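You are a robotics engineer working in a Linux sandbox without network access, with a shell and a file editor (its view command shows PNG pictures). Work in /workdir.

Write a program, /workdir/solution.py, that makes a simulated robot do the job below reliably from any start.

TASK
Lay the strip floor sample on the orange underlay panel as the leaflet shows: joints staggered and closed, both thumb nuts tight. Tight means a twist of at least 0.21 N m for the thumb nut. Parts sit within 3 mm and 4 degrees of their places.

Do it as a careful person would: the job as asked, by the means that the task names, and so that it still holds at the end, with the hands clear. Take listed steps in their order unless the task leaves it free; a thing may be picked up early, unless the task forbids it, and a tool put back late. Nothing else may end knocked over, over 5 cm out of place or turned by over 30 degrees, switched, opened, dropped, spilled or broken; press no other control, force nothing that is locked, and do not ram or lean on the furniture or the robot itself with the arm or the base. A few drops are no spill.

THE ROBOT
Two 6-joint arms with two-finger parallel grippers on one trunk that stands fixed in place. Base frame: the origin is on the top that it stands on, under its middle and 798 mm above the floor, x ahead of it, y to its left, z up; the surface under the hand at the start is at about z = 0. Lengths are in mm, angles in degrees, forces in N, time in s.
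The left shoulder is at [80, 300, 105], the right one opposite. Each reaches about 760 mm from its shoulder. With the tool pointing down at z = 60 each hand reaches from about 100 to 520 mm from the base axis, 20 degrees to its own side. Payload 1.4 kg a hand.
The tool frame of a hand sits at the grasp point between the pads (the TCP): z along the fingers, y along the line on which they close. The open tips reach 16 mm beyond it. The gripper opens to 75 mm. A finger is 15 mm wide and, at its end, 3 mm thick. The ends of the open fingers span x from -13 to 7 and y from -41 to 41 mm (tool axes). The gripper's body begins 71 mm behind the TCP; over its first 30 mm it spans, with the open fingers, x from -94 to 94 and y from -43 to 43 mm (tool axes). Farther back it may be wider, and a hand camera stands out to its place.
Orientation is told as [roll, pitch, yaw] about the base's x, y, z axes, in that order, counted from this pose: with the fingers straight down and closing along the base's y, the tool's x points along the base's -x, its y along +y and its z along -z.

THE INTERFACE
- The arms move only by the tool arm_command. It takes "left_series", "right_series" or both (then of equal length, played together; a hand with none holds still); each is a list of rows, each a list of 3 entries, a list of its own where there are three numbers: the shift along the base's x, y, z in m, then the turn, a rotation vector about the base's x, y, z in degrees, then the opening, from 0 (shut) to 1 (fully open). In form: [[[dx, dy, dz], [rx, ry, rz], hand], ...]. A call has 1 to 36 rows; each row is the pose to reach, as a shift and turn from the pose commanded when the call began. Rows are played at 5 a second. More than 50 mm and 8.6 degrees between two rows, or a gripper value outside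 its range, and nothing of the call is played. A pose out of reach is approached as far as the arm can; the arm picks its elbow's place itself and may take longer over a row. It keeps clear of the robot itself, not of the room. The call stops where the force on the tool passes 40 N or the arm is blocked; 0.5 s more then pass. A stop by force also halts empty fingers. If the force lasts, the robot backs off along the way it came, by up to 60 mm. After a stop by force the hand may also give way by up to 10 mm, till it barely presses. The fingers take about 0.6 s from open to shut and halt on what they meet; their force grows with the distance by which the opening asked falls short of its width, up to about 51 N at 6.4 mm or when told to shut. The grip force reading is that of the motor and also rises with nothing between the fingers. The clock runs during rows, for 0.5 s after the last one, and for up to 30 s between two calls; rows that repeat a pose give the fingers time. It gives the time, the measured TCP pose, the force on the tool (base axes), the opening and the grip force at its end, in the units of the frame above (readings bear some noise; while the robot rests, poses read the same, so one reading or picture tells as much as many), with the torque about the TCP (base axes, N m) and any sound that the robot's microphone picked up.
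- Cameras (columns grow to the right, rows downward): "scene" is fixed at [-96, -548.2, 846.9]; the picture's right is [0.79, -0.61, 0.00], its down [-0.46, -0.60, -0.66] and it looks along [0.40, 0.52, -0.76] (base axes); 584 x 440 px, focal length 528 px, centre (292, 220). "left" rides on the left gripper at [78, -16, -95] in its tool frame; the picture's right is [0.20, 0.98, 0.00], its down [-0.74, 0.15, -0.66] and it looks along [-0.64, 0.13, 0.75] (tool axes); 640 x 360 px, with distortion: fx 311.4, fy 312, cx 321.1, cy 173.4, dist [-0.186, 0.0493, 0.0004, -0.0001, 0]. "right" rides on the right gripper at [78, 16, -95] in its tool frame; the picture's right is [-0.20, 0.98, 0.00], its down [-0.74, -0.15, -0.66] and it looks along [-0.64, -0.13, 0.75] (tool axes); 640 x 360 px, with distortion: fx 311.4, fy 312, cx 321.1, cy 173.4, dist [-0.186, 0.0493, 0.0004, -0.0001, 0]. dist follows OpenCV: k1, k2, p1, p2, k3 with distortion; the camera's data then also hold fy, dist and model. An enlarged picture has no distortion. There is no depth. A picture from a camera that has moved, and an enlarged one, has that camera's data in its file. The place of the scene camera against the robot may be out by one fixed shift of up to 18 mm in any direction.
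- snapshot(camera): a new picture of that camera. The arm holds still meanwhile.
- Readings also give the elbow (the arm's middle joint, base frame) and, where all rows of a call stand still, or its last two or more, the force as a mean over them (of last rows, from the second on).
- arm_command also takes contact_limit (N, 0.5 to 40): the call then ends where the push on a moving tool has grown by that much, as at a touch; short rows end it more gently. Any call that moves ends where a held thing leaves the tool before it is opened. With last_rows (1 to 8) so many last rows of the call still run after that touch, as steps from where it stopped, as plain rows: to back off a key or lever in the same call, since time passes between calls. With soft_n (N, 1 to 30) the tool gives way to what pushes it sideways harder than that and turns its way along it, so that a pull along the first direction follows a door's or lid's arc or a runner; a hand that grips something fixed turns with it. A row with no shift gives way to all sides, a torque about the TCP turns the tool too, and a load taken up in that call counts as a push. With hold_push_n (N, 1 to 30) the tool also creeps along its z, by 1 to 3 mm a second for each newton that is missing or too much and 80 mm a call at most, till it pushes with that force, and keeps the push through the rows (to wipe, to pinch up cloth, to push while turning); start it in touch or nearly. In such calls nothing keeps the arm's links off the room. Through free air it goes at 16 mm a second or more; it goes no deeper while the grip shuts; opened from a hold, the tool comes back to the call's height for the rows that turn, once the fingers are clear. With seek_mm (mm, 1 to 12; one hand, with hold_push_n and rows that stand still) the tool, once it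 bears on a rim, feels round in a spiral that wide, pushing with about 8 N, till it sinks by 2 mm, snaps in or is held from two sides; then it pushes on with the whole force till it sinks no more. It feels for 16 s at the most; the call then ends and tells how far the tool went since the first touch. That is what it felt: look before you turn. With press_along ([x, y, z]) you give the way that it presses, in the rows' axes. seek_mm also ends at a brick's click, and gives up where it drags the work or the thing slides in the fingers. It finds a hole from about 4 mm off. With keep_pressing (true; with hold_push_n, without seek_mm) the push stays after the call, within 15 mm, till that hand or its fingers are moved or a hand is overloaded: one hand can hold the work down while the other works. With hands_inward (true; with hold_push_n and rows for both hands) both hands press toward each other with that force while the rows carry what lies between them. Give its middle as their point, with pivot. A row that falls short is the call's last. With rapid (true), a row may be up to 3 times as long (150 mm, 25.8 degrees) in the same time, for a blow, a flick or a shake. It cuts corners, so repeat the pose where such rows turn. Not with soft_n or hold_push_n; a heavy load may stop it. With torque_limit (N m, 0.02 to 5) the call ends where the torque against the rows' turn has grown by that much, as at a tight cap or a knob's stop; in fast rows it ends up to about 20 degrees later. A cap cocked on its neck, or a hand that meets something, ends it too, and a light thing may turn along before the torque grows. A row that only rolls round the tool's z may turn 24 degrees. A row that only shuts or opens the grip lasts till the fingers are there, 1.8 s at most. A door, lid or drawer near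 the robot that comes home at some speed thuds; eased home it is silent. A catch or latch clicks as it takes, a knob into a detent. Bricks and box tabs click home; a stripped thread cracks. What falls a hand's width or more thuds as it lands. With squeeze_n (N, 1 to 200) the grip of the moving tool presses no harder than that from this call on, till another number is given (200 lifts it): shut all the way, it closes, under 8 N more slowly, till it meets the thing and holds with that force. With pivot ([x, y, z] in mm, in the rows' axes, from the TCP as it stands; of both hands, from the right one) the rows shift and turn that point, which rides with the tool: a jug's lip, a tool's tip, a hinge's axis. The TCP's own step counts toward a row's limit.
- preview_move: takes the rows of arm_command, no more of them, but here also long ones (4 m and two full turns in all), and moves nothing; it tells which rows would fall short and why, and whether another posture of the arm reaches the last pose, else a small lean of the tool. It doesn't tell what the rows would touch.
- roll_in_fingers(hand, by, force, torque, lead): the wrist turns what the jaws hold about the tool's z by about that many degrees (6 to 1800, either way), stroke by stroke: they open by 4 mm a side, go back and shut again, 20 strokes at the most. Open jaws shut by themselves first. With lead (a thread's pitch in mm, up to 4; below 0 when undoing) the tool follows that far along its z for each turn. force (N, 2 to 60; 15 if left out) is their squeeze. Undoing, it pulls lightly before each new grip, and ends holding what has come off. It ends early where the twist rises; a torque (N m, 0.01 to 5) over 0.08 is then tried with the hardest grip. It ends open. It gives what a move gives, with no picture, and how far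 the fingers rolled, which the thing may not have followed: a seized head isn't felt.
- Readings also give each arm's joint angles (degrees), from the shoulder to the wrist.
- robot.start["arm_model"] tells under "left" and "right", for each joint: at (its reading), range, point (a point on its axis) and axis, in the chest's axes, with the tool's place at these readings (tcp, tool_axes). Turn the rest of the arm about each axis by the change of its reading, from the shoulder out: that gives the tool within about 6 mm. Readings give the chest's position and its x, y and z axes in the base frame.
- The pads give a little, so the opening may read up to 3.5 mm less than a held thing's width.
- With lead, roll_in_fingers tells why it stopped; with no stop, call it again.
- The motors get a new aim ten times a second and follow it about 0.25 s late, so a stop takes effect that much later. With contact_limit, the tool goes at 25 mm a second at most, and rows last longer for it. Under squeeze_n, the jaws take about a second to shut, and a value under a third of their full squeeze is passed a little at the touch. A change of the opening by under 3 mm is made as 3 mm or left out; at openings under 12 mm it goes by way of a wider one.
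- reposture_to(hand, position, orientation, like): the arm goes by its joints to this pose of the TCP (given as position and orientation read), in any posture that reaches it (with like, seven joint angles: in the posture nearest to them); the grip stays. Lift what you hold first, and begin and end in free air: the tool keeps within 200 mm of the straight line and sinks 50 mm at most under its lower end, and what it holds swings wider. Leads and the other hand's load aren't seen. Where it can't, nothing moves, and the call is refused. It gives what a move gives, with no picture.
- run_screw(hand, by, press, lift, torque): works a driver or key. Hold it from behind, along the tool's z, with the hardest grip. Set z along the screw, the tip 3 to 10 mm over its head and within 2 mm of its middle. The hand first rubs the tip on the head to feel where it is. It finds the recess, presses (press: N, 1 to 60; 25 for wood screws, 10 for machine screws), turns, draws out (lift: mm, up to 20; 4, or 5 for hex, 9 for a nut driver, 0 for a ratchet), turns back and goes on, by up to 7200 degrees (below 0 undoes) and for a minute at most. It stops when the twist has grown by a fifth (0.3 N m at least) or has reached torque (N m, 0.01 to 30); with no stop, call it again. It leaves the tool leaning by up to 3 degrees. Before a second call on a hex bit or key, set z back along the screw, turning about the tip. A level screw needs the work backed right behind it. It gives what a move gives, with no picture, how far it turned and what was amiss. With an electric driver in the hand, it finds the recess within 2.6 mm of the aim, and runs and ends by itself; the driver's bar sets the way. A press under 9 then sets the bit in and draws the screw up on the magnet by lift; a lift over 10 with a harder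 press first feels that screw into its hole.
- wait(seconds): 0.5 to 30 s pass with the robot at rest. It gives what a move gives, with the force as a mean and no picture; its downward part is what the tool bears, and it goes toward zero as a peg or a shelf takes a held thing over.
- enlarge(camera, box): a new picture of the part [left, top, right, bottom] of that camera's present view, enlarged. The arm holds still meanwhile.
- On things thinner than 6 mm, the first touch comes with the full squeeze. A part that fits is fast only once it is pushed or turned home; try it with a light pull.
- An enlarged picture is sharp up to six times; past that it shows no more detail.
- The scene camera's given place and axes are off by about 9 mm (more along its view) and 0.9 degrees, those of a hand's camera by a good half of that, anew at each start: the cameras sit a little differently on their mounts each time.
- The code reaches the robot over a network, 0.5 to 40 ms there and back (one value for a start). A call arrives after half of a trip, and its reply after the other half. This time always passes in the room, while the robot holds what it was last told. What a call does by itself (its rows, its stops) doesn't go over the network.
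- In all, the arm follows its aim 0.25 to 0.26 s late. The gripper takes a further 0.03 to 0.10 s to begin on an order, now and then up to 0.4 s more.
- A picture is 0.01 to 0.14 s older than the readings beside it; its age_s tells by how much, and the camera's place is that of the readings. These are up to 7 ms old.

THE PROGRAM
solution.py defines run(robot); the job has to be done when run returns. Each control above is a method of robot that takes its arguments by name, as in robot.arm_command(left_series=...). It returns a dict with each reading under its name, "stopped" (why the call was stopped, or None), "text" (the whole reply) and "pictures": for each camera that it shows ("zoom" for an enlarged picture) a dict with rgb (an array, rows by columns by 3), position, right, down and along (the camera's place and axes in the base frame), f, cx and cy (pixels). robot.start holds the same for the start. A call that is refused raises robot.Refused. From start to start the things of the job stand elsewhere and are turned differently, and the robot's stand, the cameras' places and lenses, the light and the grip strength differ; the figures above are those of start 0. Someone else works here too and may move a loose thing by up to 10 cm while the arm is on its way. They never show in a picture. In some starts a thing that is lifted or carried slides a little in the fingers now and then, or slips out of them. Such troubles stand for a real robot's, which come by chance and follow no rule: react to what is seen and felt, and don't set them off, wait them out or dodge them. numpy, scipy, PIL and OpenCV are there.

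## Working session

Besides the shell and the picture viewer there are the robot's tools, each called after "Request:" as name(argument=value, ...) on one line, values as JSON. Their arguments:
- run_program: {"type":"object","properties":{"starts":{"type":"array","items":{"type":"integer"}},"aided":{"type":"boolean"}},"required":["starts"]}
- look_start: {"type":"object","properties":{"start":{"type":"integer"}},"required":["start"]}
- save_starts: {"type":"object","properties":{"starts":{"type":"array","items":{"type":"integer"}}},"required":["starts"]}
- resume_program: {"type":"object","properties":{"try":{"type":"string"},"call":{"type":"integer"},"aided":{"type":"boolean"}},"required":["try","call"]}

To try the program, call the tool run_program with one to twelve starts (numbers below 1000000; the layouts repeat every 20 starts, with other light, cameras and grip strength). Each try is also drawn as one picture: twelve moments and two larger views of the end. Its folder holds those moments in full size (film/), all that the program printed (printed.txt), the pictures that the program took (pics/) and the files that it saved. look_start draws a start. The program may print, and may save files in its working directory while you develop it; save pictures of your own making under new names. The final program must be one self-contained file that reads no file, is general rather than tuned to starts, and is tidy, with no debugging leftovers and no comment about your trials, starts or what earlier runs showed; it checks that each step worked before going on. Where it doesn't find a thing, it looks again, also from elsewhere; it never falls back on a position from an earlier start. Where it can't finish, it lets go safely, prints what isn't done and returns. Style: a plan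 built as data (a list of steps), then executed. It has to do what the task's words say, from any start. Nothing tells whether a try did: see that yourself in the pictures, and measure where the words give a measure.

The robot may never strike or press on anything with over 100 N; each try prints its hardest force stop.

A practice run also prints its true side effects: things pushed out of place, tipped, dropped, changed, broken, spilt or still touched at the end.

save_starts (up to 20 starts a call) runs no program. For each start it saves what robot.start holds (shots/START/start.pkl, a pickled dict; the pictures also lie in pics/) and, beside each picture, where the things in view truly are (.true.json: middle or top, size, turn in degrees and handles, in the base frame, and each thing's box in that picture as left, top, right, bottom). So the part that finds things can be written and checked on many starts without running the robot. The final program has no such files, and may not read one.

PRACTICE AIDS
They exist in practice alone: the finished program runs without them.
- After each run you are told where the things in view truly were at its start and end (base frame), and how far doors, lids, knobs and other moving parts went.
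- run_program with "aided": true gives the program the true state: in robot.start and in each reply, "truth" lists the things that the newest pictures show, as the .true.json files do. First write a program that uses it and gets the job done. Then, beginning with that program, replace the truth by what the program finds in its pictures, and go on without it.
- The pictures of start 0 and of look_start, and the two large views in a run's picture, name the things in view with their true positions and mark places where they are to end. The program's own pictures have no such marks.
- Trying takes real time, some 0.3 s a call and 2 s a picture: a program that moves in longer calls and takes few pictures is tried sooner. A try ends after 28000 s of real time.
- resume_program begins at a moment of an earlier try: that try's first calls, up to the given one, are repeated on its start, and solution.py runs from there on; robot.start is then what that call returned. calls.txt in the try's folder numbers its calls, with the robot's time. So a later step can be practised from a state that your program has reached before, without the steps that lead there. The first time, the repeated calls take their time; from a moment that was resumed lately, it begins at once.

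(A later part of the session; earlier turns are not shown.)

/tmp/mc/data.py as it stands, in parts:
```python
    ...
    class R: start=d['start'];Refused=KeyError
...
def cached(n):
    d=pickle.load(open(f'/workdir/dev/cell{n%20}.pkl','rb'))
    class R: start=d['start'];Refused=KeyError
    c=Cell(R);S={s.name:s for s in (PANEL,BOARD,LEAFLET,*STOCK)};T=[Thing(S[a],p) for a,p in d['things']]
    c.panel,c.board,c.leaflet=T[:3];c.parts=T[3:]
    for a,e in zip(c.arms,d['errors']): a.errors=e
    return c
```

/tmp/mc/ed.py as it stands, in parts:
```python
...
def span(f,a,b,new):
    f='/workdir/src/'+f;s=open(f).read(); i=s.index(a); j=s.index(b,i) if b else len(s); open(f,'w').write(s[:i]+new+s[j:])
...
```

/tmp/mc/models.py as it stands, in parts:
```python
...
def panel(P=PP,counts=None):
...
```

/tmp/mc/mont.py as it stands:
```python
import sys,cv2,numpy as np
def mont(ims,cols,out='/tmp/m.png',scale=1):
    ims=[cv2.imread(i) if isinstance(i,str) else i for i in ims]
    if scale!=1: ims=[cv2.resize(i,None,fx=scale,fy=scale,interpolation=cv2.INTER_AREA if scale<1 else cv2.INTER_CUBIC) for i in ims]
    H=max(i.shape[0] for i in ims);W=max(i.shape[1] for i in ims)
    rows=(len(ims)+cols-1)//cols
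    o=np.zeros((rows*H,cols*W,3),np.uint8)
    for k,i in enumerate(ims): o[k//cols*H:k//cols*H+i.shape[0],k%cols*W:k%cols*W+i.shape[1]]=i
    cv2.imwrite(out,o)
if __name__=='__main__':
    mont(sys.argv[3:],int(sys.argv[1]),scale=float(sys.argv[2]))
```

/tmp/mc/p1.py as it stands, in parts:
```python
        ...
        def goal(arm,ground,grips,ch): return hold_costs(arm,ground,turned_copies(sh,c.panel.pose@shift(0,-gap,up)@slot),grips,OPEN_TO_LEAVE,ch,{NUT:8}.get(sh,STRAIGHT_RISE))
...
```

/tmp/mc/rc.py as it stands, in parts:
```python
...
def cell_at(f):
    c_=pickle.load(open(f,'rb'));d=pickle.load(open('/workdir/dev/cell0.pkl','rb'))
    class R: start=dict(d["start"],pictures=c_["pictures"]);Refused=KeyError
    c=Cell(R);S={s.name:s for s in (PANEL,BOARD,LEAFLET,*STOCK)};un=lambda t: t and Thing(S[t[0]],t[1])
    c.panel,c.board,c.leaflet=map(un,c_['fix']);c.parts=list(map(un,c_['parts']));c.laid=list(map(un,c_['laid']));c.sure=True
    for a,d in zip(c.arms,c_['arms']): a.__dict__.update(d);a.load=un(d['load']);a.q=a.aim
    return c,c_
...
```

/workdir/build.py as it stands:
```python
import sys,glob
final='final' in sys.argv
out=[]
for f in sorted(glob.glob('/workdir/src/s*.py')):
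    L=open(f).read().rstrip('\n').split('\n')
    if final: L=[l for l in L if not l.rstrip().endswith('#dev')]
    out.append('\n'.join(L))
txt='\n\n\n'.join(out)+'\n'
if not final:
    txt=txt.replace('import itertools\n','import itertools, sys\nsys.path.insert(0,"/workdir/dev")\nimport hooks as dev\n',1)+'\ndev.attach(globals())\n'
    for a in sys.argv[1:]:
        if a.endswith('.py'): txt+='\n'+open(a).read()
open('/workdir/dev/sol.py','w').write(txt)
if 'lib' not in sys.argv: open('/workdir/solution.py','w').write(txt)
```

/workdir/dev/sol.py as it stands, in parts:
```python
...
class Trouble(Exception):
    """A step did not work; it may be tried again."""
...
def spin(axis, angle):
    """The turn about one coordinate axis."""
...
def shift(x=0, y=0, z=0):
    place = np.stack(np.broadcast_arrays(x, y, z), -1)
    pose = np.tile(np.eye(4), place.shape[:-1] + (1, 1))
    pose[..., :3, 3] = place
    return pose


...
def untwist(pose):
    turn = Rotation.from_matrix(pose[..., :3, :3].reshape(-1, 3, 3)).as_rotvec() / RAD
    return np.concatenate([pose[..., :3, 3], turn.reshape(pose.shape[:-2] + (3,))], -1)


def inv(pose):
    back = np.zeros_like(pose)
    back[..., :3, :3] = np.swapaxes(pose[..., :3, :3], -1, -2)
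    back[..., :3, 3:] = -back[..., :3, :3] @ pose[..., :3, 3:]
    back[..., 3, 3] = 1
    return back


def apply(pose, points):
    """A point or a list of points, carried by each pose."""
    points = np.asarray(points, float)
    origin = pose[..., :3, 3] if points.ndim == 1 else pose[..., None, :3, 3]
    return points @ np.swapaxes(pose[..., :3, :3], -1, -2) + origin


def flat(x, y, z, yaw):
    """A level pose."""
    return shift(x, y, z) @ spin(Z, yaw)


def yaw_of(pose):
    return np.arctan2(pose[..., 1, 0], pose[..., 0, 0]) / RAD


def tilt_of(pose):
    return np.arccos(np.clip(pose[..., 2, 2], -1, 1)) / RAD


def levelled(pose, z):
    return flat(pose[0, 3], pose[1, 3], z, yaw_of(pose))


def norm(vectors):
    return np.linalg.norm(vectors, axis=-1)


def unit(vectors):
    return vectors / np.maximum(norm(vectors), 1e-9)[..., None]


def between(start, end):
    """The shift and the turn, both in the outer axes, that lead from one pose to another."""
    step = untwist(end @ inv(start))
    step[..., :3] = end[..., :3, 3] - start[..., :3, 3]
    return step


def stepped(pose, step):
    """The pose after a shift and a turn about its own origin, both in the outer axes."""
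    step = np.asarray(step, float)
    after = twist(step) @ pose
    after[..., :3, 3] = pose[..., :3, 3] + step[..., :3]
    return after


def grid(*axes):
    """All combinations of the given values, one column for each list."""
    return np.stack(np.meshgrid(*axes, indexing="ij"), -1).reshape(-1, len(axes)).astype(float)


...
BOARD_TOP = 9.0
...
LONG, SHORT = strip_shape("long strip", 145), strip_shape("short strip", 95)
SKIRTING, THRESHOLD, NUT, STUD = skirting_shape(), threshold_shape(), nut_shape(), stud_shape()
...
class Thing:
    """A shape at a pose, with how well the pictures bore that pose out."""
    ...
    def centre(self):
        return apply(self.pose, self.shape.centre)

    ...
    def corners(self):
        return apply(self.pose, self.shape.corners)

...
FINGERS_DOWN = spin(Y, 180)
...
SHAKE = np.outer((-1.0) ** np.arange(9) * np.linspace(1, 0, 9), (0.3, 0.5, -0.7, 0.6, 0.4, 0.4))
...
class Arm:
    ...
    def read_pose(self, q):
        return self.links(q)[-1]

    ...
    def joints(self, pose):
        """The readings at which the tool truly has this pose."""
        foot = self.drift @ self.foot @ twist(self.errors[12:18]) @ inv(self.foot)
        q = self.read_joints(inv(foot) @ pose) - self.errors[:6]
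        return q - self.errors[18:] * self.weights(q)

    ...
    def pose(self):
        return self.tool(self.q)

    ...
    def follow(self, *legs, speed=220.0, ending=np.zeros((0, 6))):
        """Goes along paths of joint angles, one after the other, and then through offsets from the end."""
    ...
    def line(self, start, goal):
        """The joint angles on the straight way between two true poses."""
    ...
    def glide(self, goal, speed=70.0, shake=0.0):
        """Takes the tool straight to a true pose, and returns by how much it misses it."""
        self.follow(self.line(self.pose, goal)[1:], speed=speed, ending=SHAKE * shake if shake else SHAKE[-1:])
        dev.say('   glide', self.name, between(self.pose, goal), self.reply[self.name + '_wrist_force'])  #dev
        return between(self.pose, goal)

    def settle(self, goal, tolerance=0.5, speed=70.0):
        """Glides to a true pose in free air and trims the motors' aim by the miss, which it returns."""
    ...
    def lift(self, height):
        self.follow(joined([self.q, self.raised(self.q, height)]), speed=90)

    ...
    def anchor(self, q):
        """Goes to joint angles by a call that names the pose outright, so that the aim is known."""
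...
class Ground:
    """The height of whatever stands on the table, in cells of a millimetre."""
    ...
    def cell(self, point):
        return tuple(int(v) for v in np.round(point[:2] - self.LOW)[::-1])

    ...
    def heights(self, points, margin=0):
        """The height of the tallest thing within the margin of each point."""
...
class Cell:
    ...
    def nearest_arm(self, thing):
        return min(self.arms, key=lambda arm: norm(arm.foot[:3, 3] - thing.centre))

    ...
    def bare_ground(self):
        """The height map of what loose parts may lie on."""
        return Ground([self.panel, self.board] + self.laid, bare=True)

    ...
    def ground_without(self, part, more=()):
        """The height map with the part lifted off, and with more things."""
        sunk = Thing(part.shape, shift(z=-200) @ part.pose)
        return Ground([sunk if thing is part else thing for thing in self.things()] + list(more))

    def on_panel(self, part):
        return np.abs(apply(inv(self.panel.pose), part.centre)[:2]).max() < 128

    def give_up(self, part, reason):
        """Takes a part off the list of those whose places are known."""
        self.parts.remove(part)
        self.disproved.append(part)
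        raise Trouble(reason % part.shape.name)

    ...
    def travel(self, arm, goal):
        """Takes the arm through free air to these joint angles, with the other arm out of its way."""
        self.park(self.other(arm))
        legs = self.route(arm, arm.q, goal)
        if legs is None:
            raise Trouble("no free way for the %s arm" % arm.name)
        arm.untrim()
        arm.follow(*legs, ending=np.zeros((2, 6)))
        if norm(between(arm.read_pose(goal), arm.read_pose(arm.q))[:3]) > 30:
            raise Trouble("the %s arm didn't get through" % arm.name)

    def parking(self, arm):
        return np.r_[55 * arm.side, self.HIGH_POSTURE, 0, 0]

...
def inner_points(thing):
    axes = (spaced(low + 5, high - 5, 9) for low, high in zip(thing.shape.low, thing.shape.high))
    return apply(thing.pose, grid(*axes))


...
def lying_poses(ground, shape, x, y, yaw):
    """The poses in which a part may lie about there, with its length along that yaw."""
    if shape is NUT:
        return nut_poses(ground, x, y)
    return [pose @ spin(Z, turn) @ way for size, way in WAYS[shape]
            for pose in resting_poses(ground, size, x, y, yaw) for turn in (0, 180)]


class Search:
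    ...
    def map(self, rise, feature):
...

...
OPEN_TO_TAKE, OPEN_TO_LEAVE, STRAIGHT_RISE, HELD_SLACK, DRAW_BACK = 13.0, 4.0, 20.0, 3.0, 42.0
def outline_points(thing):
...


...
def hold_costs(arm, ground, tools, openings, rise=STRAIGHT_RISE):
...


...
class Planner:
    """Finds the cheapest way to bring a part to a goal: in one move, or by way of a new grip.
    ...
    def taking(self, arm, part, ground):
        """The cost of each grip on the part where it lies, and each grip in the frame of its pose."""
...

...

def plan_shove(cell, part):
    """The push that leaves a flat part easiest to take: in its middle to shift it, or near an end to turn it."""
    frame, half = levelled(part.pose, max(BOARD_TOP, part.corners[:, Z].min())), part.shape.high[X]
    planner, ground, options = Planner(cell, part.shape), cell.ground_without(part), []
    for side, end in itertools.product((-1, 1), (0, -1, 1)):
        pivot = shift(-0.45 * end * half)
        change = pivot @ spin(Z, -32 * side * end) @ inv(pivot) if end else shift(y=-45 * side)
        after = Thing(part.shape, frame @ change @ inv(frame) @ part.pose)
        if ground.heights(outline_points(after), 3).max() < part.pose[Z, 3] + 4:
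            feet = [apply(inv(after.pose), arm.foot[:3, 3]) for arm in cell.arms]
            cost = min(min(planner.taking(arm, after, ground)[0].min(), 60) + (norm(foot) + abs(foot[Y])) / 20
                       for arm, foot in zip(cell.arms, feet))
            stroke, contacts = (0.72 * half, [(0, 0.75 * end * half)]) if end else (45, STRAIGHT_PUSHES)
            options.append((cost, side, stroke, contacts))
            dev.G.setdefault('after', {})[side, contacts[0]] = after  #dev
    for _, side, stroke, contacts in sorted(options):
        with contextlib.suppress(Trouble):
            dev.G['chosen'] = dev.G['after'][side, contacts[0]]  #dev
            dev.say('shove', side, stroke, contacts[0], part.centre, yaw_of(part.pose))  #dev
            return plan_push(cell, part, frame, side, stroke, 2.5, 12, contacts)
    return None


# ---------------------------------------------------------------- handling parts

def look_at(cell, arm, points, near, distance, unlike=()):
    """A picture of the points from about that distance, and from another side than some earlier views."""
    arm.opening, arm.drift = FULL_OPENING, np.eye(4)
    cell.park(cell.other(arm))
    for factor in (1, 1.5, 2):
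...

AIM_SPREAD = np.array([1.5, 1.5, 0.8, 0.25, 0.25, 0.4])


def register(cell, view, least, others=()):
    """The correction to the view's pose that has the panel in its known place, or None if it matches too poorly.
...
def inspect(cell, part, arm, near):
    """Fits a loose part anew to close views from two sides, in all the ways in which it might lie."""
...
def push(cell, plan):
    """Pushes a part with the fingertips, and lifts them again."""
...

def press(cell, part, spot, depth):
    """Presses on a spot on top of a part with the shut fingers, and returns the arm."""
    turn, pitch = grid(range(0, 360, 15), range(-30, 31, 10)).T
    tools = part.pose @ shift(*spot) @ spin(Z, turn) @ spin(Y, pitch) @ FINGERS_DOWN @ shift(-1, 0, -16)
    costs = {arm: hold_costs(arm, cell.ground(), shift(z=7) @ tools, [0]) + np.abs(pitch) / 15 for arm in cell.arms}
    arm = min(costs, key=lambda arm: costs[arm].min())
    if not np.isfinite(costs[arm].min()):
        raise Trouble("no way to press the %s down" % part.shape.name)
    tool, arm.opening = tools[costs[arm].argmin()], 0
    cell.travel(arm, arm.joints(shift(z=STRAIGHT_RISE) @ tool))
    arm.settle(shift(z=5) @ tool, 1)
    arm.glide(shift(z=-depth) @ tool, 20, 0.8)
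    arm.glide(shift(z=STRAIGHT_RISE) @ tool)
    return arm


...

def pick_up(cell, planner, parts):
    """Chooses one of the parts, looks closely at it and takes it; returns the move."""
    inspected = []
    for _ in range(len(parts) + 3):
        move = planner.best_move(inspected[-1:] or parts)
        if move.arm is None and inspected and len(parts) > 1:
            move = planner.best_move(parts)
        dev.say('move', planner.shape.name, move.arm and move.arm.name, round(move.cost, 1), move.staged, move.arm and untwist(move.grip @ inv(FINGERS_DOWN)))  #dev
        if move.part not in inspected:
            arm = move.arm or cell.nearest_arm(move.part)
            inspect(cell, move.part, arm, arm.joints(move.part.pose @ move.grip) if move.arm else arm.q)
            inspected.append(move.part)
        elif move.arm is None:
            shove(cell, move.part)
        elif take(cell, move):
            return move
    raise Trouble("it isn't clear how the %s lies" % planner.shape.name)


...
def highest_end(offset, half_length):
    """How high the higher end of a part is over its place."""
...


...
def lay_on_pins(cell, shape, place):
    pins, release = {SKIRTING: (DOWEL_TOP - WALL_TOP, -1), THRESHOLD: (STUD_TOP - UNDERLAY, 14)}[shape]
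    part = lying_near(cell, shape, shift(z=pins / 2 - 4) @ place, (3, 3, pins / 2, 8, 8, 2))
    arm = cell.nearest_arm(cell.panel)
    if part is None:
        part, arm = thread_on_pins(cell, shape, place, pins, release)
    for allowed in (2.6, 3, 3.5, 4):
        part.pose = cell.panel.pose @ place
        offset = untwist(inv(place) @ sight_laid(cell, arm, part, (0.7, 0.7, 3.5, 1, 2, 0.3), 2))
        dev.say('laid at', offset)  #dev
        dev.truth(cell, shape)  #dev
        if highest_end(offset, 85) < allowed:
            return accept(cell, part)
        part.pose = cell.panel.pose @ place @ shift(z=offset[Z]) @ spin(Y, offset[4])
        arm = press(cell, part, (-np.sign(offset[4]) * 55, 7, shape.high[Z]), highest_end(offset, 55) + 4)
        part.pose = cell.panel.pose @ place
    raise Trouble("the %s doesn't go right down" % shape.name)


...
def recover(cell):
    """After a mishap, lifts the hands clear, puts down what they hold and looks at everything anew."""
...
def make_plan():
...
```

```bash
cd /workdir; export OMP_NUM_THREADS=1 OPENBLAS_NUM_THREADS=1; cat > /tmp/e.py <<'E'
import sys;sys.path.insert(0,'/workdir/dev');from ed import *
sub(C,'''        if norm(between(arm.read_pose(goal), arm.read_pose(arm.q))[:3]) > 30:
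            raise Trouble("the %s arm didn't get through" % arm.name)
''','''        miss = between(arm.read_pose(goal), arm.read_pose(arm.q))
        if norm(miss[:3]) > 30:
            raise Trouble("the %s arm didn't get through" % arm.name)
        if norm(miss[:2]) > 12:
            # Where the robot keeps an arm clear of itself, it changes the aim without telling.
            dev.say('ANCHOR', miss)  #dev
            arm.anchor(arm.q)
''')
sub(GR,'''def plan_shove(cell, part):''','''def slides(ground, part, pose):
    """Whether nothing stands in the part's way to that pose."""
    way = stepped(part.pose, np.linspace(0, 1, 7)[:, None] * between(part.pose, pose))
    room = ground.room(inner_points(Thing(part.shape, way)), 0)
    return room.min() > min(room[0], 2) - 1


def plan_drag(cell, part):
    """The shift along the table after which a flat part can best be taken, or None."""
    planner, ground, best = Planner(cell, part.shape), cell.ground_without(part), (np.inf, None)
    for heading, length in grid(range(0, 360, 45), (12, 18, 26, 40)):
        way = apply(spin(Z, yaw_of(part.pose) + heading), (length, 0, 0))
        after = Thing(part.shape, shift(*way) @ part.pose)
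        if slides(ground, part, after.pose):
            cost = min(planner.taking(arm, after, ground)[0].min() for arm in cell.arms) + abs(length - 30) / 6
            best = min(best, (cost, way), key=lambda option: option[0])
    dev.say('drag', best)  #dev
    return best[1]


def plan_shove(cell, part):''')
sub(GR,"        if ground.heights(outline_points(after), 3).max() < part.pose[Z, 3] + 4:","        if slides(ground, part, after.pose):")
span(SK,"def press(cell","def pick_up(",'''def press(cell, part, spot, depth, way=np.zeros(3)):
    """Presses the shut fingers on a spot on top of a part and draws them along a way; returns the arm."""
    turn, pitch = grid(range(0, 360, 15), range(-30, 31, 10)).T
    tools = shift(*spot) @ spin(Z, turn) @ spin(Y, pitch) @ FINGERS_DOWN @ shift(-1, 0, -16)
    ends = shift(z=7) @ np.array([tools, shift(*way) @ tools])
    costs = {arm: hold_costs(arm, cell.ground(), ends, [0]).max(0) + np.abs(pitch) / 15 for arm in cell.arms}
    arm = min(costs, key=lambda arm: costs[arm].min())
    if not np.isfinite(costs[arm].min()):
        raise Trouble("no way to press on the %s" % part.shape.name)
    tool, arm.opening = tools[costs[arm].argmin()], 0
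    cell.travel(arm, arm.joints(shift(z=STRAIGHT_RISE) @ tool))
    arm.settle(shift(z=5) @ tool, 1)
    arm.glide(shift(z=-depth) @ tool, 20, 0.8)
    if way.any():
        tool = shift(*way) @ tool
        arm.follow(arm.line(shift(*-way) @ shift(z=-depth) @ tool, shift(z=-depth) @ tool), speed=20, ending=SHAKE / 2)
        dev.say('dragged', between(arm.pose, tool), arm.reply[arm.name + '_wrist_force'])  #dev
    arm.glide(shift(z=STRAIGHT_RISE) @ tool)
    return arm


def shove(cell, part):
    """Drags or pushes a part that no grip reaches into a better position, where it has to be found anew."""
    way = plan_drag(cell, part) if np.ptp(part.corners[:, Z]) < 42 else None
    if way is not None:
        spot = part.centre
        spot[Z] = Ground([part], bare=True).heights(spot)
        press(cell, part, spot, 6, way + 3 * unit(way))
    else:
        plan = plan_shove(cell, part) if part.shape is not NUT and tilt_of(part.pose) < 45 else None
        if plan is None:
            cell.give_up(part, "no grip reaches the %s")
        push(cell, plan)
    cell.parts.remove(part)
    raise Trouble("the %s had to be moved within reach" % part.shape.name)


''')
sub(J,'''        arm = press(cell, part, (-np.sign(offset[4]) * 55, 7, shape.high[Z]), highest_end(offset, 55) + 4)
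''','''        spot = apply(part.pose, (-np.sign(offset[4]) * 55, 7, shape.high[Z]))
        arm = press(cell, part, spot, highest_end(offset, 55) + 4)
''')
E
python3 /tmp/e.py; ls runs/028_start1006/ck*; grep -n "19[0-9]\.[0-9] s" runs/028_start1006/calls.txt; sed -n '/^def cell_at/,/^def /p' dev/rc.py; cat dev/sh.py; ls dev/*.py | tr '\n' ' '; grep -c slipped runs/02[4-8]*/printed.txt | grep -v ':0'
```

```text
runs/028_start1006/ck_0094.pkl
106:106 191.4 s arm_command
107:107 192.5 s arm_command
108:108 196.9 s arm_command
109:109 197.8 s arm_command
def cell_at(f):
    c_=pickle.load(open(f,'rb'));d=pickle.load(open('/workdir/dev/cell0.pkl','rb'))
    class R: start=dict(d["start"],pictures=c_["pictures"]);Refused=KeyError
    c=Cell(R);S={s.name:s for s in (PANEL,BOARD,LEAFLET,*STOCK)};un=lambda t: t and Thing(S[t[0]],t[1])
    c.panel,c.board,c.leaflet=map(un,c_['fix']);c.parts=list(map(un,c_['parts']));c.laid=list(map(un,c_['laid']));c.sure=True
    for a,d in zip(c.arms,c_['arms']): a.__dict__.update(d);a.load=un(d['load']);a.q=a.aim
    return c,c_
def run_views(run,c,first,last):
import sys,os
from data import *
os.chdir('/tmp/dry');dev.say=lambda *a:0
for n in map(int,sys.argv[1:]):
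    c=cached(n);c.sure=True;R=np.random.default_rng(n)
    for a in c.arms: a.q=a.aim=c.parking(a)
    for trial in range(10):
        shape=[SHORT,SHORT,LONG,THRESHOLD][trial%4];p=[p for p in c.parts if p.shape is shape][0];old=p.pose
        pl=Planner(c,shape)
        def tk(p): return min(pl.taking(a,p,c.ground_without(p))[0].min() for a in c.arms)
        for _ in range(300):
            x,y,yaw=(R.uniform(560,680),R.uniform(-480,480),R.uniform(0,360)) if trial<8 else (R.uniform(100,250),R.uniform(-480,480),R.uniform(0,360))
            P=lying_poses(c.bare_ground(),shape,x,y,yaw)[0];g=Ground(c.all_but(p),bare=True);pts=apply(P,grid(*(spaced(l,h,8) for l,h in zip(p.shape.low,p.shape.high))))
            if g.heights(pts,3).max()<10 and np.hypot(pts[:,0]-60,np.abs(pts[:,1])-300).min()>50 and np.hypot(pts[:,0],pts[:,1]).min()>60:
                p.pose=P
                if not np.isfinite(tk(p)): break
        else: p.pose=old;continue
        s=f'{n} {shape.name[:5]}'
        for k in range(5):
            s+=f' ({p.centre[0]:.0f},{p.centre[1]:.0f},{p.centre[2]:.0f},{yaw_of(p.pose):.0f})'
            if np.isfinite(tk(p)): s+=f' OK {tk(p):.0f}';break
            r=plan_shove(c,p)
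            if r is None: s+=' NONE';break
            a=dev.G['chosen'];p.pose=lying_poses(c.bare_ground(),shape,*a.centre[:2],yaw_of(a.pose))[0]
        print(s,flush=True);p.pose=old
dev/c1.py dev/c2.py dev/c3.py dev/c4.py dev/cache.py dev/cache2.py dev/calib.py dev/d1.py dev/d2.py dev/d3.py dev/d4.py dev/data.py dev/dry.py dev/ed.py dev/f1.py dev/f2.py dev/fake.py dev/hooks.py dev/k1.py dev/k2.py dev/lib.py dev/m1.py dev/models.py dev/mont.py dev/p1.py dev/plan_pic.py dev/q1.py dev/q2.py dev/q3.py dev/q4.py dev/q5.py dev/q6.py dev/q7.py dev/r1.py dev/r10.py dev/r2.py dev/r3.py dev/r4.py dev/r5.py dev/r6.py dev/r7.py dev/r8.py dev/r9.py dev/rc.py dev/recal.py dev/rect.py dev/sh.py dev/sol.py dev/t1.py dev/t2.py dev/t3.py dev/t4.py dev/t5.py dev/t6.py dev/t7.py dev/t8.py dev/vis.py dev/x_fine.py dev/x_nut.py dev/x_nut2.py dev/x_osc.py dev/x_prev.py dev/x_shake.py dev/x_strips.py dev/x_survey.py runs/024_start219/printed.txt:2
runs/024_start302/printed.txt:1
runs/024_start305/printed.txt:1
runs/024_start310/printed.txt:1
runs/026_start411/printed.txt:1
runs/027_start512/printed.txt:1
runs/028_start1006/printed.txt:1
runs/028_start1012/printed.txt:3
```

```bash
cd /workdir; cat > dev/x_drop.py <<'E'
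_co=carry_out
def carry_out(cell, step):
    for a in cell.arms: a.aim=a.q; a.command=a.read_pose(a.q); a.opening=a.width
    recover(cell)
    _co(cell, step)
    for sh,way in ((SHORT,(30,0,0)),(NUT,(-30,0,0)),(LONG,(-25,0,0)),(THRESHOLD,(0,-25,0))):
        p=min((p for p in cell.parts if p.shape is sh),key=lambda p:p.centre[0])
        try:
            a=cell.nearest_arm(p);inspect(cell,p,a,a.q)
            spot=p.centre;spot[Z]=Ground([p],bare=True).heights(spot);print(sh.name,spot,yaw_of(p.pose),way)
            press(cell,p,spot,6,np.array(way,float));p.pose=shift(*way)@p.pose
        except Trouble as t: print(t)
dev.G['plan']=lambda p:p[:1]
E
python3 build.py dev/x_drop.py
```

```text
(no output)
```

Request:
resume_program(try="028_start1006", call=108)

```text
start 1006: the program ran to its end; ended at 517 s after 169 calls; force stops 0; side effects: none; picture: runs/029_start1006/film.png
truly, at the start (base frame, mm): underlay panel middle [392.0, -102.0, 36.0], turned -90.0 degrees; long floor strip middle [213.0, 147.0, 18.0], turned -86.0 degrees; short floor strip middle [228.0, -322.0, 18.0], turned -125.0 degrees; short floor strip middle [406.0, -313.0, 18.0], turned 140.0 degrees; long floor strip middle [356.0, 134.0, 18.0], turned -91.0 degrees; long floor strip middle [438.0, 134.0, 18.0], turned -90.0 degrees; short floor strip middle [196.0, -170.0, 17.0], turned 155.0 degrees; short floor strip middle [451.0, -489.0, 16.0], turned -5.0 degrees; long floor strip middle [530.0, 156.0, 18.0], turned 95.0 degrees; skirting board middle [316.0, 300.0, 31.0], turned 19.0 degrees; threshold bar middle [379.0, -418.0, 18.0], turned 0.0 degrees; thumb nut middle [568.0, 278.0, 16.0], turned -107.0 degrees; thumb nut middle [572.0,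 -426.0, 16.0], turned 50.0 degrees; blue work board middle [392.0, -102.0, 5.0], turned -90.0 degrees; strip floor leaflet middle [742.0, -132.0, 133.0], turned -87.0 degrees
truly, at the end (base frame, mm): underlay panel middle [392.0, -102.0, 36.0], turned -90.0 degrees; long floor strip middle [472.0, -56.0, 41.0], turned -90.0 degrees; short floor strip middle [228.0, -322.0, 18.0], turned -125.0 degrees; short floor strip middle [406.0, -313.0, 18.0], turned 140.0 degrees; long floor strip middle [350.0, 133.0, 18.0], turned -93.0 degrees; long floor strip middle [438.0, 134.0, 18.0], turned -90.0 degrees; short floor strip middle [209.0, -172.0, 18.0], turned 155.0 degrees; short floor strip middle [451.0, -489.0, 16.0], turned -5.0 degrees; long floor strip middle [522.0, 127.0, 18.0], turned 95.0 degrees; skirting board middle [316.0, 300.0, 31.0], turned 19.0 degrees; threshold bar middle [379.0, -423.0, 18.0], turned 0.0 degrees; thumb nut middle [542.0, 278.0, 16.0], turned -113.0 degrees; thumb nut middle [572.0, -426.0, 16.0], turned 50.0 degrees
row 1, left strip: the long strip had to be moved within reach
short strip [ 192.88 -169.99   26.15] 155.59349367709763 (30, 0, 0)
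thumb nut [566.32 279.49  21.98] 0.23928879927751834 (-30, 0, 0)
long strip [353.27 135.86  27.03] -91.00420467470093 (-25, 0, 0)
threshold bar [ 377.46 -416.78   26.38] 0.3534141938546205 (0, -25, 0)
The floor sample is laid, and both thumb nuts are tight.
cpu 21.4
```

```bash
cd /workdir; grep -v "sway\|learn" runs/029_start1006/log.txt | cut -c1-170 | head -90
```

```text
RESUME 94 167.6 196.9
CHECKPOINT call 94 row 1, left strip t 196.9
STEP row 1, left strip
[1] refind panel s0.80 e[0.79 0.77] n1688 [ 0.28  0.01  0.81 -0.08 -0.08 -0.02] t 253.5
stock [('ski', 313.0, 303.0, 31.0, 19, np.float64(0.86)), ('lon', 437.0, 136.0, 16.0, -90, np.float64(0.82)), ('lon', 354.0, 136.0, 18.0, -91, np.float64(0.85)), ('lon', 
move long strip None inf True None
[2] inspect long strip s0.84 e[0.83 0.71] n223 [-0.14 -0.11 -0.24  0.36  0.07  0.48] [0.85 0.84 0.65] t 267.7
move long strip None inf True None
drag (np.float64(1.808217080573554), array([-26.  ,  -0.12,   0.  ]))
   glide right [ 0.94 -0.38  0.42  0.05 -0.16  0.12] [0.5, -0.4, 0.0]
   settle right [ 0.14  0.22 -0.01 -0.06 -0.05 -0.19]
   glide right [-0.81 -0.18 -6.33 -0.27  0.54 -0.12] [0.9, -0.2, 2.9]
dragged [-9.1  -2.05 -0.49 -0.84  2.08  0.42] [0.6, -0.5, 2.3]
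   glide right [-1.21  1.31  1.86 -0.03 -0.08  0.01] [-0.7, -0.6, -0.6]
TROUBLE row 1, left strip the long strip had to be moved within reach
[3] refind panel s0.76 e[0.77 0.74] n1790 [ 0.35  0.37 -0.09 -0.01 -0.03  0.05] t 341.1
stock [('ski', 312.0, 302.0, 27.0, 20, np.float64(0.74)), ('lon', 436.0, 136.0, 17.0, -90, np.float64(0.77)), ('lon', 354.0, 135.0, 17.0, -91, np.float64(0.86)), ('lon', 
move long strip right 4.1 False [  2.14  -0.    19.88  28.16  -0.   177.78]
[4] inspect long strip s0.81 e[0.74 0.59] n186 [ 0.61  0.73 -0.66  0.08 -0.37 -0.11] [0.75 0.75 0.64] t 352.4
move long strip right 4.9 False [ 22.14  -0.    19.88  28.16  -0.   177.78]
[5] last long strip s0.83 e[0.8  0.73] n87 [-1.23  0.35 -0.19 -0.22  0.9   0.22] 0.63 t 357.7
   glide right [ 1.56 -0.79 -1.13  0.35 -0.07 -0.14] [1.1, -0.5, 0.8]
   glide right [ 0.96 -0.29  0.59 -0.15  0.13 -0.09] [0.0, -0.1, 0.2]
width 49.2 52.4
   glide right [ 1.03  0.43  1.79  0.04 -0.34 -0.12] [-1.3, -0.8, -0.2]
sighting 0.82 [-25. -25.  25.] [ 29.  40.  65.  66.  14. -61.]
[6] panel panel s0.88 e[0.81 0.33] n121 [-0.52  0.79  0.32 -0.13  0.25  0.08] t 367.4
[7] held long strip s0.83 e[0.59 0.86] n88 [ 0.56 -1.1   0.81  0.27 -0.36  0.08] t 367.4
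lean 0.0
   glide right [ 0.8   0.94  1.87  0.4  -0.38  0.09] [1.4, 0.8, -0.5]
   settle right [ 1.    1.06  2.84  0.19 -0.38 -0.01]
   settle right [-0.5  -0.1  -1.56 -0.01 -0.1  -0.03]
   settle right [ 0.51 -0.15  1.16  0.09 -0.09 -0.13]
   glide right [-0.31  0.01 -1.45 -0.11  0.18  0.05] [0.5, 0.4, -1.5]
[8] held long strip s0.81 e[0.57 0.85] n88 [ 0.13  0.02  0.11  0.26  0.09 -0.07] t 384.2
down at [ 2.6   0.4   0.6   0.44  0.2  -0.11]
   glide right [-0.84 -1.21 -1.   -0.21  0.38  0.01] [4.2, 1.0, 0.3]
push right 72 [  0.08 -40.85  22.97   7.86  -7.85  89.87]
   glide right [-0.03 -1.39 -0.95 -0.02  0.05  0.01] [1.1, 0.8, 0.0]
   settle right [-0.43  0.63  0.3  -0.03 -0.04  0.01]
   glide right [ 2.84  0.99  0.21  0.23 -0.5  -0.13] [0.6, 0.9, 1.0]
   glide right [-0.31  0.69  4.23  0.23 -0.51 -0.03] [1.3, 0.1, -0.1]
[9] panel panel s0.86 e[0.9  0.52] n275 [ 1.08  0.98 -0.22  0.39  0.02 -0.3 ] t 408.2
[10] laid long strip s0.82 e[0.76 0.82] n141 [-0.41 -0.01  0.07  0.01  0.01  0.15] t 408.2
laid at [ 2.19 -0.01  0.07  0.01  0.01  0.15]
[11] inspect short strip s0.86 e[0.87 0.8 ] n217 [ 1.31  1.1   0.23  1.58 -0.15  0.12] [0.84 0.84 0.77] t 415.5
   glide right [-0.1  -0.33  0.82  0.14 -0.02  0.01] [0.2, 0.4, 0.3]
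   glide right [-0.34 -0.05 -6.31 -0.22  0.32  0.  ] [-0.2, 0.7, 5.7]
dragged [13.34  2.38 -0.76 -0.08 -2.93  0.3 ] [-2.3, 0.2, 6.1]
   glide right [ 0.87  0.12  0.33 -0.19 -0.18  0.01] [-1.1, 1.0, -0.1]
[12] inspect thumb nut s0.82 e[0.33 0.33] n94 [-1.39 -0.77  3.39 -1.81  0.32  0.41] [0.66 0.65 0.64 0.63 0.48] t 442.3
   glide left [-0.08  0.83 -0.86  0.1   0.01  0.15] [1.8, 0.5, 0.8]
   settle left [-0.28 -0.16 -0.55 -0.08  0.1  -0.21]
   glide left [-1.35 -0.47 -5.67  0.02  0.7  -0.08] [-1.2, 0.0, 2.4]
dragged [-9.9  -0.33  0.09  0.04  2.51 -0.08] [1.6, -0.9, 1.3]
   glide left [ 0.87 -0.87  3.21 -0.09 -0.36 -0.01] [-0.1, -0.6, 0.3]
[13] inspect long strip s0.76 e[0.52 0.78] n231 [-0.32 -0.88  0.76  0.69 -0.29 -0.16] [0.82 0.82 0.72] t 471.1
   glide left [-0.48  0.42 -0.53  0.    0.04  0.03] [-0.5, 0.6, -0.4]
   glide left [-0.72  0.61 -5.33  0.06  0.35 -0.17] [-0.3, 0.0, 3.4]
dragged [-9.42  2.25  0.54  0.56  2.46 -0.03] [1.0, 0.2, 2.0]
   glide left [-0.52 -2.13  1.38 -0.41 -0.18 -0.28] [-0.5, 1.6, -1.3]
[14] inspect threshold bar s0.87 e[0.75 0.85] n295 [-0.19 -0.08  0.2   0.38 -0.49 -0.06] [0.88 0.88 0.54] t 496.2
   glide right [-0.04  0.09  0.23  0.07 -0.03  0.14] [0.4, 0.4, 0.8]
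   glide right [-0.15  0.39 -6.49  0.19  0.46  0.01] [-0.6, 0.4, 3.2]
dragged [-0.22 -3.08 -0.49 -0.63  0.25  0.03] [-0.1, 0.4, 3.4]
   glide right [-0.99 -2.4   4.17 -0.8  -0.42 -0.04] [1.0, -0.1, -0.6]
```

```bash
cd /workdir; export OMP_NUM_THREADS=1 OPENBLAS_NUM_THREADS=1; grep "^stock" runs/029_start1006/log.txt | sed 's/np.float64//g' | tr ')' '\n' | grep "lon', 4[3-7].\.., -"; cat > /tmp/e.py <<'E'
import sys;sys.path.insert(0,'/workdir/dev');from ed import *
span(SK,"def shove(cell, part):","def pick_up(",'''def shove(cell, part):
    """Pushes or drags a part that no grip reaches into a better position, where it has to be found anew."""
    way, plan = plan_drag(cell, part), plan_shove(cell, part)
    if way is not None and (plan is None or cell.on_panel(part) or cell.setbacks % 3 == 2):
        top = np.r_[part.centre[:2], Ground([part], bare=True).heights(part.centre)]
        press(cell, part, top, 9, way + DRAG_LAG * unit(way))
    elif plan:
        push(cell, plan)
    else:
        cell.give_up(part, "no grip reaches the %s")
    cell.parts.remove(part)
    raise Trouble("the %s had to be moved within reach" % part.shape.name)


''')
sub(SK,"AIM_SPREAD = np.array([1.5, 1.5, 0.8, 0.25, 0.25, 0.4])\n\n\n","")
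sub(SK,"# ---------------------------------------------------------------- handling parts\n","# ---------------------------------------------------------------- handling parts\n\nAIM_SPREAD = np.array([1.5, 1.5, 0.8, 0.25, 0.25, 0.4])\nDRAG_LAG = 13.0\n\n")
sub(GR,'''    planner, ground, best = Planner(cell, part.shape), cell.ground_without(part), (np.inf, None)
    for heading, length in grid(range(0, 360, 45), (12, 18, 26, 40)):''','''    if np.ptp(part.corners[:, Z]) > 48:
        return None
    planner, ground, best = Planner(cell, part.shape), cell.ground_without(part), (np.inf, None)
    for heading, length in grid(range(0, 360, 45), (12, 18, 26, 40, 60)):''')
sub(GR,'''    frame, half = levelled(part.pose, max(BOARD_TOP''','''    if part.shape is NUT or tilt_of(part.pose) > 45:
        return None
    frame, half = levelled(part.pose, max(BOARD_TOP''')
E
python3 /tmp/e.py; python3 build.py lib; cat > dev/dr.py <<'E'
# parts dropped on the panel: can they be taken, or dragged free?
import sys,os,time,collections
from data import *
os.chdir('/tmp/dry');dev.say=lambda *a:0
for n in map(int,sys.argv[1:]):
    c=cached(n);c.sure=True;R=np.random.default_rng(n);plan=make_plan();T=collections.Counter()
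    for a in c.arms: a.q=a.aim=c.parking(a)
    for k,step in enumerate(plan):
        shape=step.shape;p=[p for p in c.parts if p.shape is shape][0];pl=Planner(c,shape);goal=c.panel.pose@step.place
        def tk(p): return min(pl.taking(a,p,c.ground_without(p))[0].min() for a in c.arms)
        for trial in range(6):
            P=goal@flat(*R.normal(0,40,2),0,R.normal(0,20))
            Ps=lying_poses(c.bare_ground(),shape,P[0,3],P[1,3],yaw_of(P));p.pose=Ps[0]
            if np.isfinite(tk(p)): T['ok']+=1;continue
            t=time.time();way=plan_drag(c,p);sh=plan_shove(c,p);res='none'
            if way is not None:
                top=np.r_[p.centre[:2],Ground([p],bare=True).heights(p.centre)];turn,pitch=grid(range(0,360,15),range(-30,31,10)).T
                tools=shift(*top)@spin(Z,turn)@spin(Y,pitch)@FINGERS_DOWN@shift(-1,0,-16);ends=shift(z=7)@np.array([tools,shift(*way+13*unit(way))@tools])
                res='drag' if np.isfinite(min(hold_costs(a,c.ground(),ends,[0]).max(0).min() for a in c.arms)) else 'nopress'
            elif sh: res='shove'
            T[res]+=1
            if res!='drag': print(n,step.name,res,untwist(inv(c.panel.pose)@p.pose).round(),bool(sh),f'{time.time()-t:.0f}s',flush=True)
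        p.pose=goal;c.parts.remove(p);c.laid.append(p)
    print(n,dict(T),flush=True)
E
cd dev; (timeout 280 python3 dr.py 0 4 6 > /tmp/d0.txt 2>&1 &); timeout 280 python3 dr.py 12 13 2 > /tmp/d1.txt 2>&1; sleep 5; cat /tmp/d0.txt /tmp/d1.txt
```

```text
, ('lon', 463.0, -102.0, 41.0, -90, (0.72
, ('lon', 456.0, -102.0, 41.0, -91, (0.76
0 left thumb nut nopress [ -98. -118.    0.    0.    0.   90.] False 10s
0 right thumb nut nopress [ 122. -120.    0.    0.    0.   90.] False 15s
0 right thumb nut nopress [  38. -120.    0.    0.    0.   90.] False 17s
0 {'ok': 68, 'nopress': 3, 'drag': 1}
4 left thumb nut nopress [ -99. -115.    0.    0.    0.  180.] False 7s
4 left thumb nut nopress [-117.  -56.    0.    0.    0.  180.] False 7s
4 right thumb nut nopress [119. -36.   0.   0.   0. 180.] False 16s
4 {'ok': 68, 'drag': 1, 'nopress': 3}
6 row 1, left strip none [ -7. 151.  28. -28. -13. -50.] False 1s
6 left thumb nut nopress [-131.  -50.    0.    0.    0.   90.] False 9s
12 row 4, right strip nopress [  42. -123.   22.    0.   -0.  -18.] True 1s
12 threshold bar none [-41. -95.  46.  29.   7.   6.] False 0s
12 threshold bar none [  13. -157.    7.    0.    8.   -6.] False 0s
12 threshold bar none [ -97. -167.   16.   21.   -2.   41.] False 1s
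12 left thumb nut nopress [-135. -190.   -9.   -0.   -0.  -92.] False 2s
12 left thumb nut nopress [ -47. -109.   22.   -0.   -0.  -92.] False 4s
12 left thumb nut none [ -80. -127.   -9.   -0.   -0.  -92.] False 3s
12 right thumb nut none [  83. -125.   -9.   -0.   -0.  -92.] False 3s
12 right thumb nut nopress [ 107. -115.   -9.   -0.   -0.  -92.] False 4s
12 right thumb nut nopress [ 114. -132.   -9.   -0.   -0.  -92.] False 4s
12 {'ok': 62, 'nopress': 5, 'none': 5}
13 right thumb nut nopress [  84. -123.    0.    0.    0.   89.] False 11s
13 {'ok': 71, 'nopress': 1}
2 left thumb nut nopress [ -60. -112.    0.    0.    0.   87.] False 12s
2 left thumb nut nopress [ -97. -129.    0.    0.    0.   87.] False 13s
2 right thumb nut nopress [  11. -113.    0.    0.    0.   87.] False 13s
2 right thumb nut nopress [120. -86.   0.   0.   0.  87.] False 10s
2 {'ok': 66, 'drag': 2, 'nopress': 4}
```

```bash
cd /workdir; cat > /tmp/e.py <<'E'
import sys;sys.path.insert(0,'/workdir/dev');from ed import *
sub(SK,"DRAG_LAG = 13.0","DRAG_DEPTH, DRAG_LAG = 13.0, 17.0")
sub(SK,"press(cell, part, top, 9, way","press(cell, part, top, DRAG_DEPTH, way")
sub(SK,'''    arm.glide(shift(z=-depth) @ tool, 20, 0.8)
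    if way.any():
        tool = shift(*way) @ tool
        arm.follow(arm.line(shift(*-way) @ shift(z=-depth) @ tool, shift(z=-depth) @ tool), speed=20, ending=SHAKE / 2)
        dev.say('dragged', between(arm.pose, tool), arm.reply[arm.name + '_wrist_force'])  #dev
    arm.glide(shift(z=STRAIGHT_RISE) @ tool)
    return arm
''','''    pressed = shift(z=-depth) @ tool
    arm.glide(pressed, 20, 0.8)
    if way.any():
        arm.follow(arm.line(pressed, shift(*way) @ pressed), speed=20, ending=SHAKE / 2)
        dev.say('dragged', between(arm.pose, shift(*way) @ tool), arm.reply[arm.name + '_wrist_force'])  #dev
    arm.lift(STRAIGHT_RISE)
    return arm
''')
E
python3 /tmp/e.py; sed -i 's/press(cell,p,spot,6,np.array(way,float))/press(cell,p,spot,DRAG_DEPTH,np.array(way,float)*(1+DRAG_LAG\/norm(way)))/' dev/x_drop.py; python3 build.py dev/x_drop.py
```

```text
(no output)
```

Request:
resume_program(try="028_start1006", call=108)

```text
start 1006: the program ran to its end; ended at 664 s after 209 calls; force stops 0; side effects: none; picture: runs/030_start1006/film.png
truly, at the start (base frame, mm): underlay panel middle [392.0, -102.0, 36.0], turned -90.0 degrees; long floor strip middle [213.0, 147.0, 18.0], turned -86.0 degrees; short floor strip middle [228.0, -322.0, 18.0], turned -125.0 degrees; short floor strip middle [406.0, -313.0, 18.0], turned 140.0 degrees; long floor strip middle [356.0, 134.0, 18.0], turned -91.0 degrees; long floor strip middle [438.0, 134.0, 18.0], turned -90.0 degrees; short floor strip middle [196.0, -170.0, 17.0], turned 155.0 degrees; short floor strip middle [451.0, -489.0, 16.0], turned -5.0 degrees; long floor strip middle [530.0, 156.0, 18.0], turned 95.0 degrees; skirting board middle [316.0, 300.0, 31.0],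 turned 19.0 degrees; threshold bar middle [379.0, -418.0, 18.0], turned 0.0 degrees; thumb nut middle [568.0, 278.0, 16.0], turned -107.0 degrees; thumb nut middle [572.0, -426.0, 16.0], turned 50.0 degrees; blue work board middle [392.0, -102.0, 5.0], turned -90.0 degrees; strip floor leaflet middle [742.0, -132.0, 133.0], turned -87.0 degrees
truly, at the end (base frame, mm): underlay panel middle [393.0, -103.0, 36.0], turned -92.0 degrees; long floor strip middle [244.0, 147.0, 18.0], turned -101.0 degrees; short floor strip middle [228.0, -322.0, 18.0], turned -125.0 degrees; short floor strip middle [406.0, -313.0, 18.0], turned 140.0 degrees; long floor strip middle [356.0, 134.0, 18.0], turned -91.0 degrees; long floor strip middle [438.0, 134.0, 18.0], turned -90.0 degrees; short floor strip middle [209.0, -173.0, 18.0], turned 156.0 degrees; short floor strip middle [451.0, -492.0, 15.0], turned -3.0 degrees; long floor strip middle [530.0, 156.0, 18.0], turned 95.0 degrees; skirting board middle [316.0, 301.0, 31.0], turned 19.0 degrees; threshold bar middle [407.0, -438.0, 18.0], turned 4.0 degrees; thumb nut middle [568.0, 277.0, 16.0], turned -108.0 degrees; thumb nut middle [289.0, -189.0, 57.0], turned -176.0 degrees
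short strip [ 192.52 -170.15   27.03] 155.3059995137539 (30, 0, 0)
thumb nut [565.8  278.61  24.23] 0.14441633820931002 (-30, 0, 0)
long strip [257.92 150.81  27.93] -100.13398540439273 (-25, 0, 0)
threshold bar [ 378.12 -417.42   25.61] 0.32697294061673754 (0, -25, 0)
The floor sample is laid, and both thumb nuts are tight.
cpu 14.5
```

```bash
cd /workdir; grep -v "sway\|learn\|settle\|^stock\|tighten" runs/030_start1006/log.txt | cut -c1-150 | (head -32; echo ...; tail -22)
```

```text
RESUME 94 196.9 197.5
CHECKPOINT call 94 right thumb nut t 197.5
STEP right thumb nut
[1] refind panel s0.86 e[0.78 0.92] n1744 [0.12 0.48 0.39 0.07 0.07 0.05] t 254.7
move long strip right 16.3 True [  4.13  -0.    19.86  46.59  -0.   173.87]
[2] inspect long strip s0.75 e[0.85 0.68] n297 [ 0.82 -0.12  0.13 -0.17 -0.17 -0.  ] [0.73 0.73 0.7 ] t 270.6
move long strip right 16.3 True [  4.13  -0.    19.86  46.59  -0.   173.87]
[3] last long strip s0.88 e[0.81 0.33] n70 [-1.37  1.09 -0.38  0.61  0.18 -0.19] 0.69 t 277.1
   glide right [-0.4  -0.59  0.38  0.16 -0.02  0.11] [1.5, 0.0, -0.3]
   glide right [-0.6  -0.35 -0.46 -0.04  0.07 -0.04] [-0.6, 0.3, 0.1]
width 49.2 52.0
   glide right [ 1.95  0.11  5.65  0.26 -0.8  -0.1 ] [-1.1, 0.1, -1.9]
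[4] held long strip s0.87 e[0.8  0.75] n72 [ 1.63  0.58  0.4  -0.01  0.26 -0.04] t 288.8
   glide right [ 0.69  2.39  3.5   0.65 -0.32  0.06] [0.2, 0.8, -0.6]
   glide right [-0.7   0.18 -0.96  0.01  0.05 -0.01] [0.2, -0.8, -0.2]
   glide right [-0.66 -1.85  1.64 -0.56  0.27 -0.01] [-0.2, 0.0, -0.7]
move thumb nut right 5.8 False [ -3.05   0.82  20.96  -3.14 -23.86 -14.78]
[5] inspect thumb nut s0.58 e[0.33 0.33] n112 [-0.83 -2.22  0.89  1.41 -0.04  0.  ] [0.71 0.71 0.64 0.5  0.41] t 318.9
move thumb nut right 5.8 False [ -3.05   0.82  20.96  -3.14 -23.86 -14.78]
[6] last thumb nut s0.92 e[0.33 0.33] n51 [ 0.33  1.68 -0.21 -0.09  0.17  0.06] 0.92 t 325.3
   glide right [ 1.44  1.12  1.36 -0.09 -0.23  0.24] [0.4, -1.0, -0.2]
   glide right [ 0.31 -0.44  0.05 -0.01  0.05  0.04] [-0.2, 0.5, -1.2]
width 27.1 51.8
   glide right [ 1.83 -0.89  2.15 -0.12 -0.42 -0.16] [-1.3, 0.9, -1.1]
sighting 0.9 [-25.  25.  14.] [  20.    1.  113.   72.   21. -104.]
[7] stud stud s0.68 e[0.24 0.33] n31 [-0.19 -0.44  0.02  0.   -0.   -0.  ] t 338.6
[8] held thumb nut s0.96 e[0.33 0.33] n31 [-0.05 -0.06  0.03 -0.19  0.38  0.  ] t 338.6
   glide right [ 0.26  0.15  0.13  0.18 -0.04  0.04] [-0.1, 1.0, 0.1]
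   glide right [-0.65  0.3   1.52  0.14 -0.17  0.11] [0.2, 0.7, -0.7]
   glide right [-0.19 -0.03  0.59 -0.08 -0.18 -0.05] [0.3, 0.2, -0.7]
   glide right [ 0.05 -0.1  -1.78  0.18 -0.05  0.14] [-0.5, -0.3, 0.6]
first turn 195.0 [ 33.   2. 113.  73. -26. 107.] [-0.5, -0.7, 0.7] [ -1.21   2.42  -2.38   0.59  -0.67 165.38]
...
```

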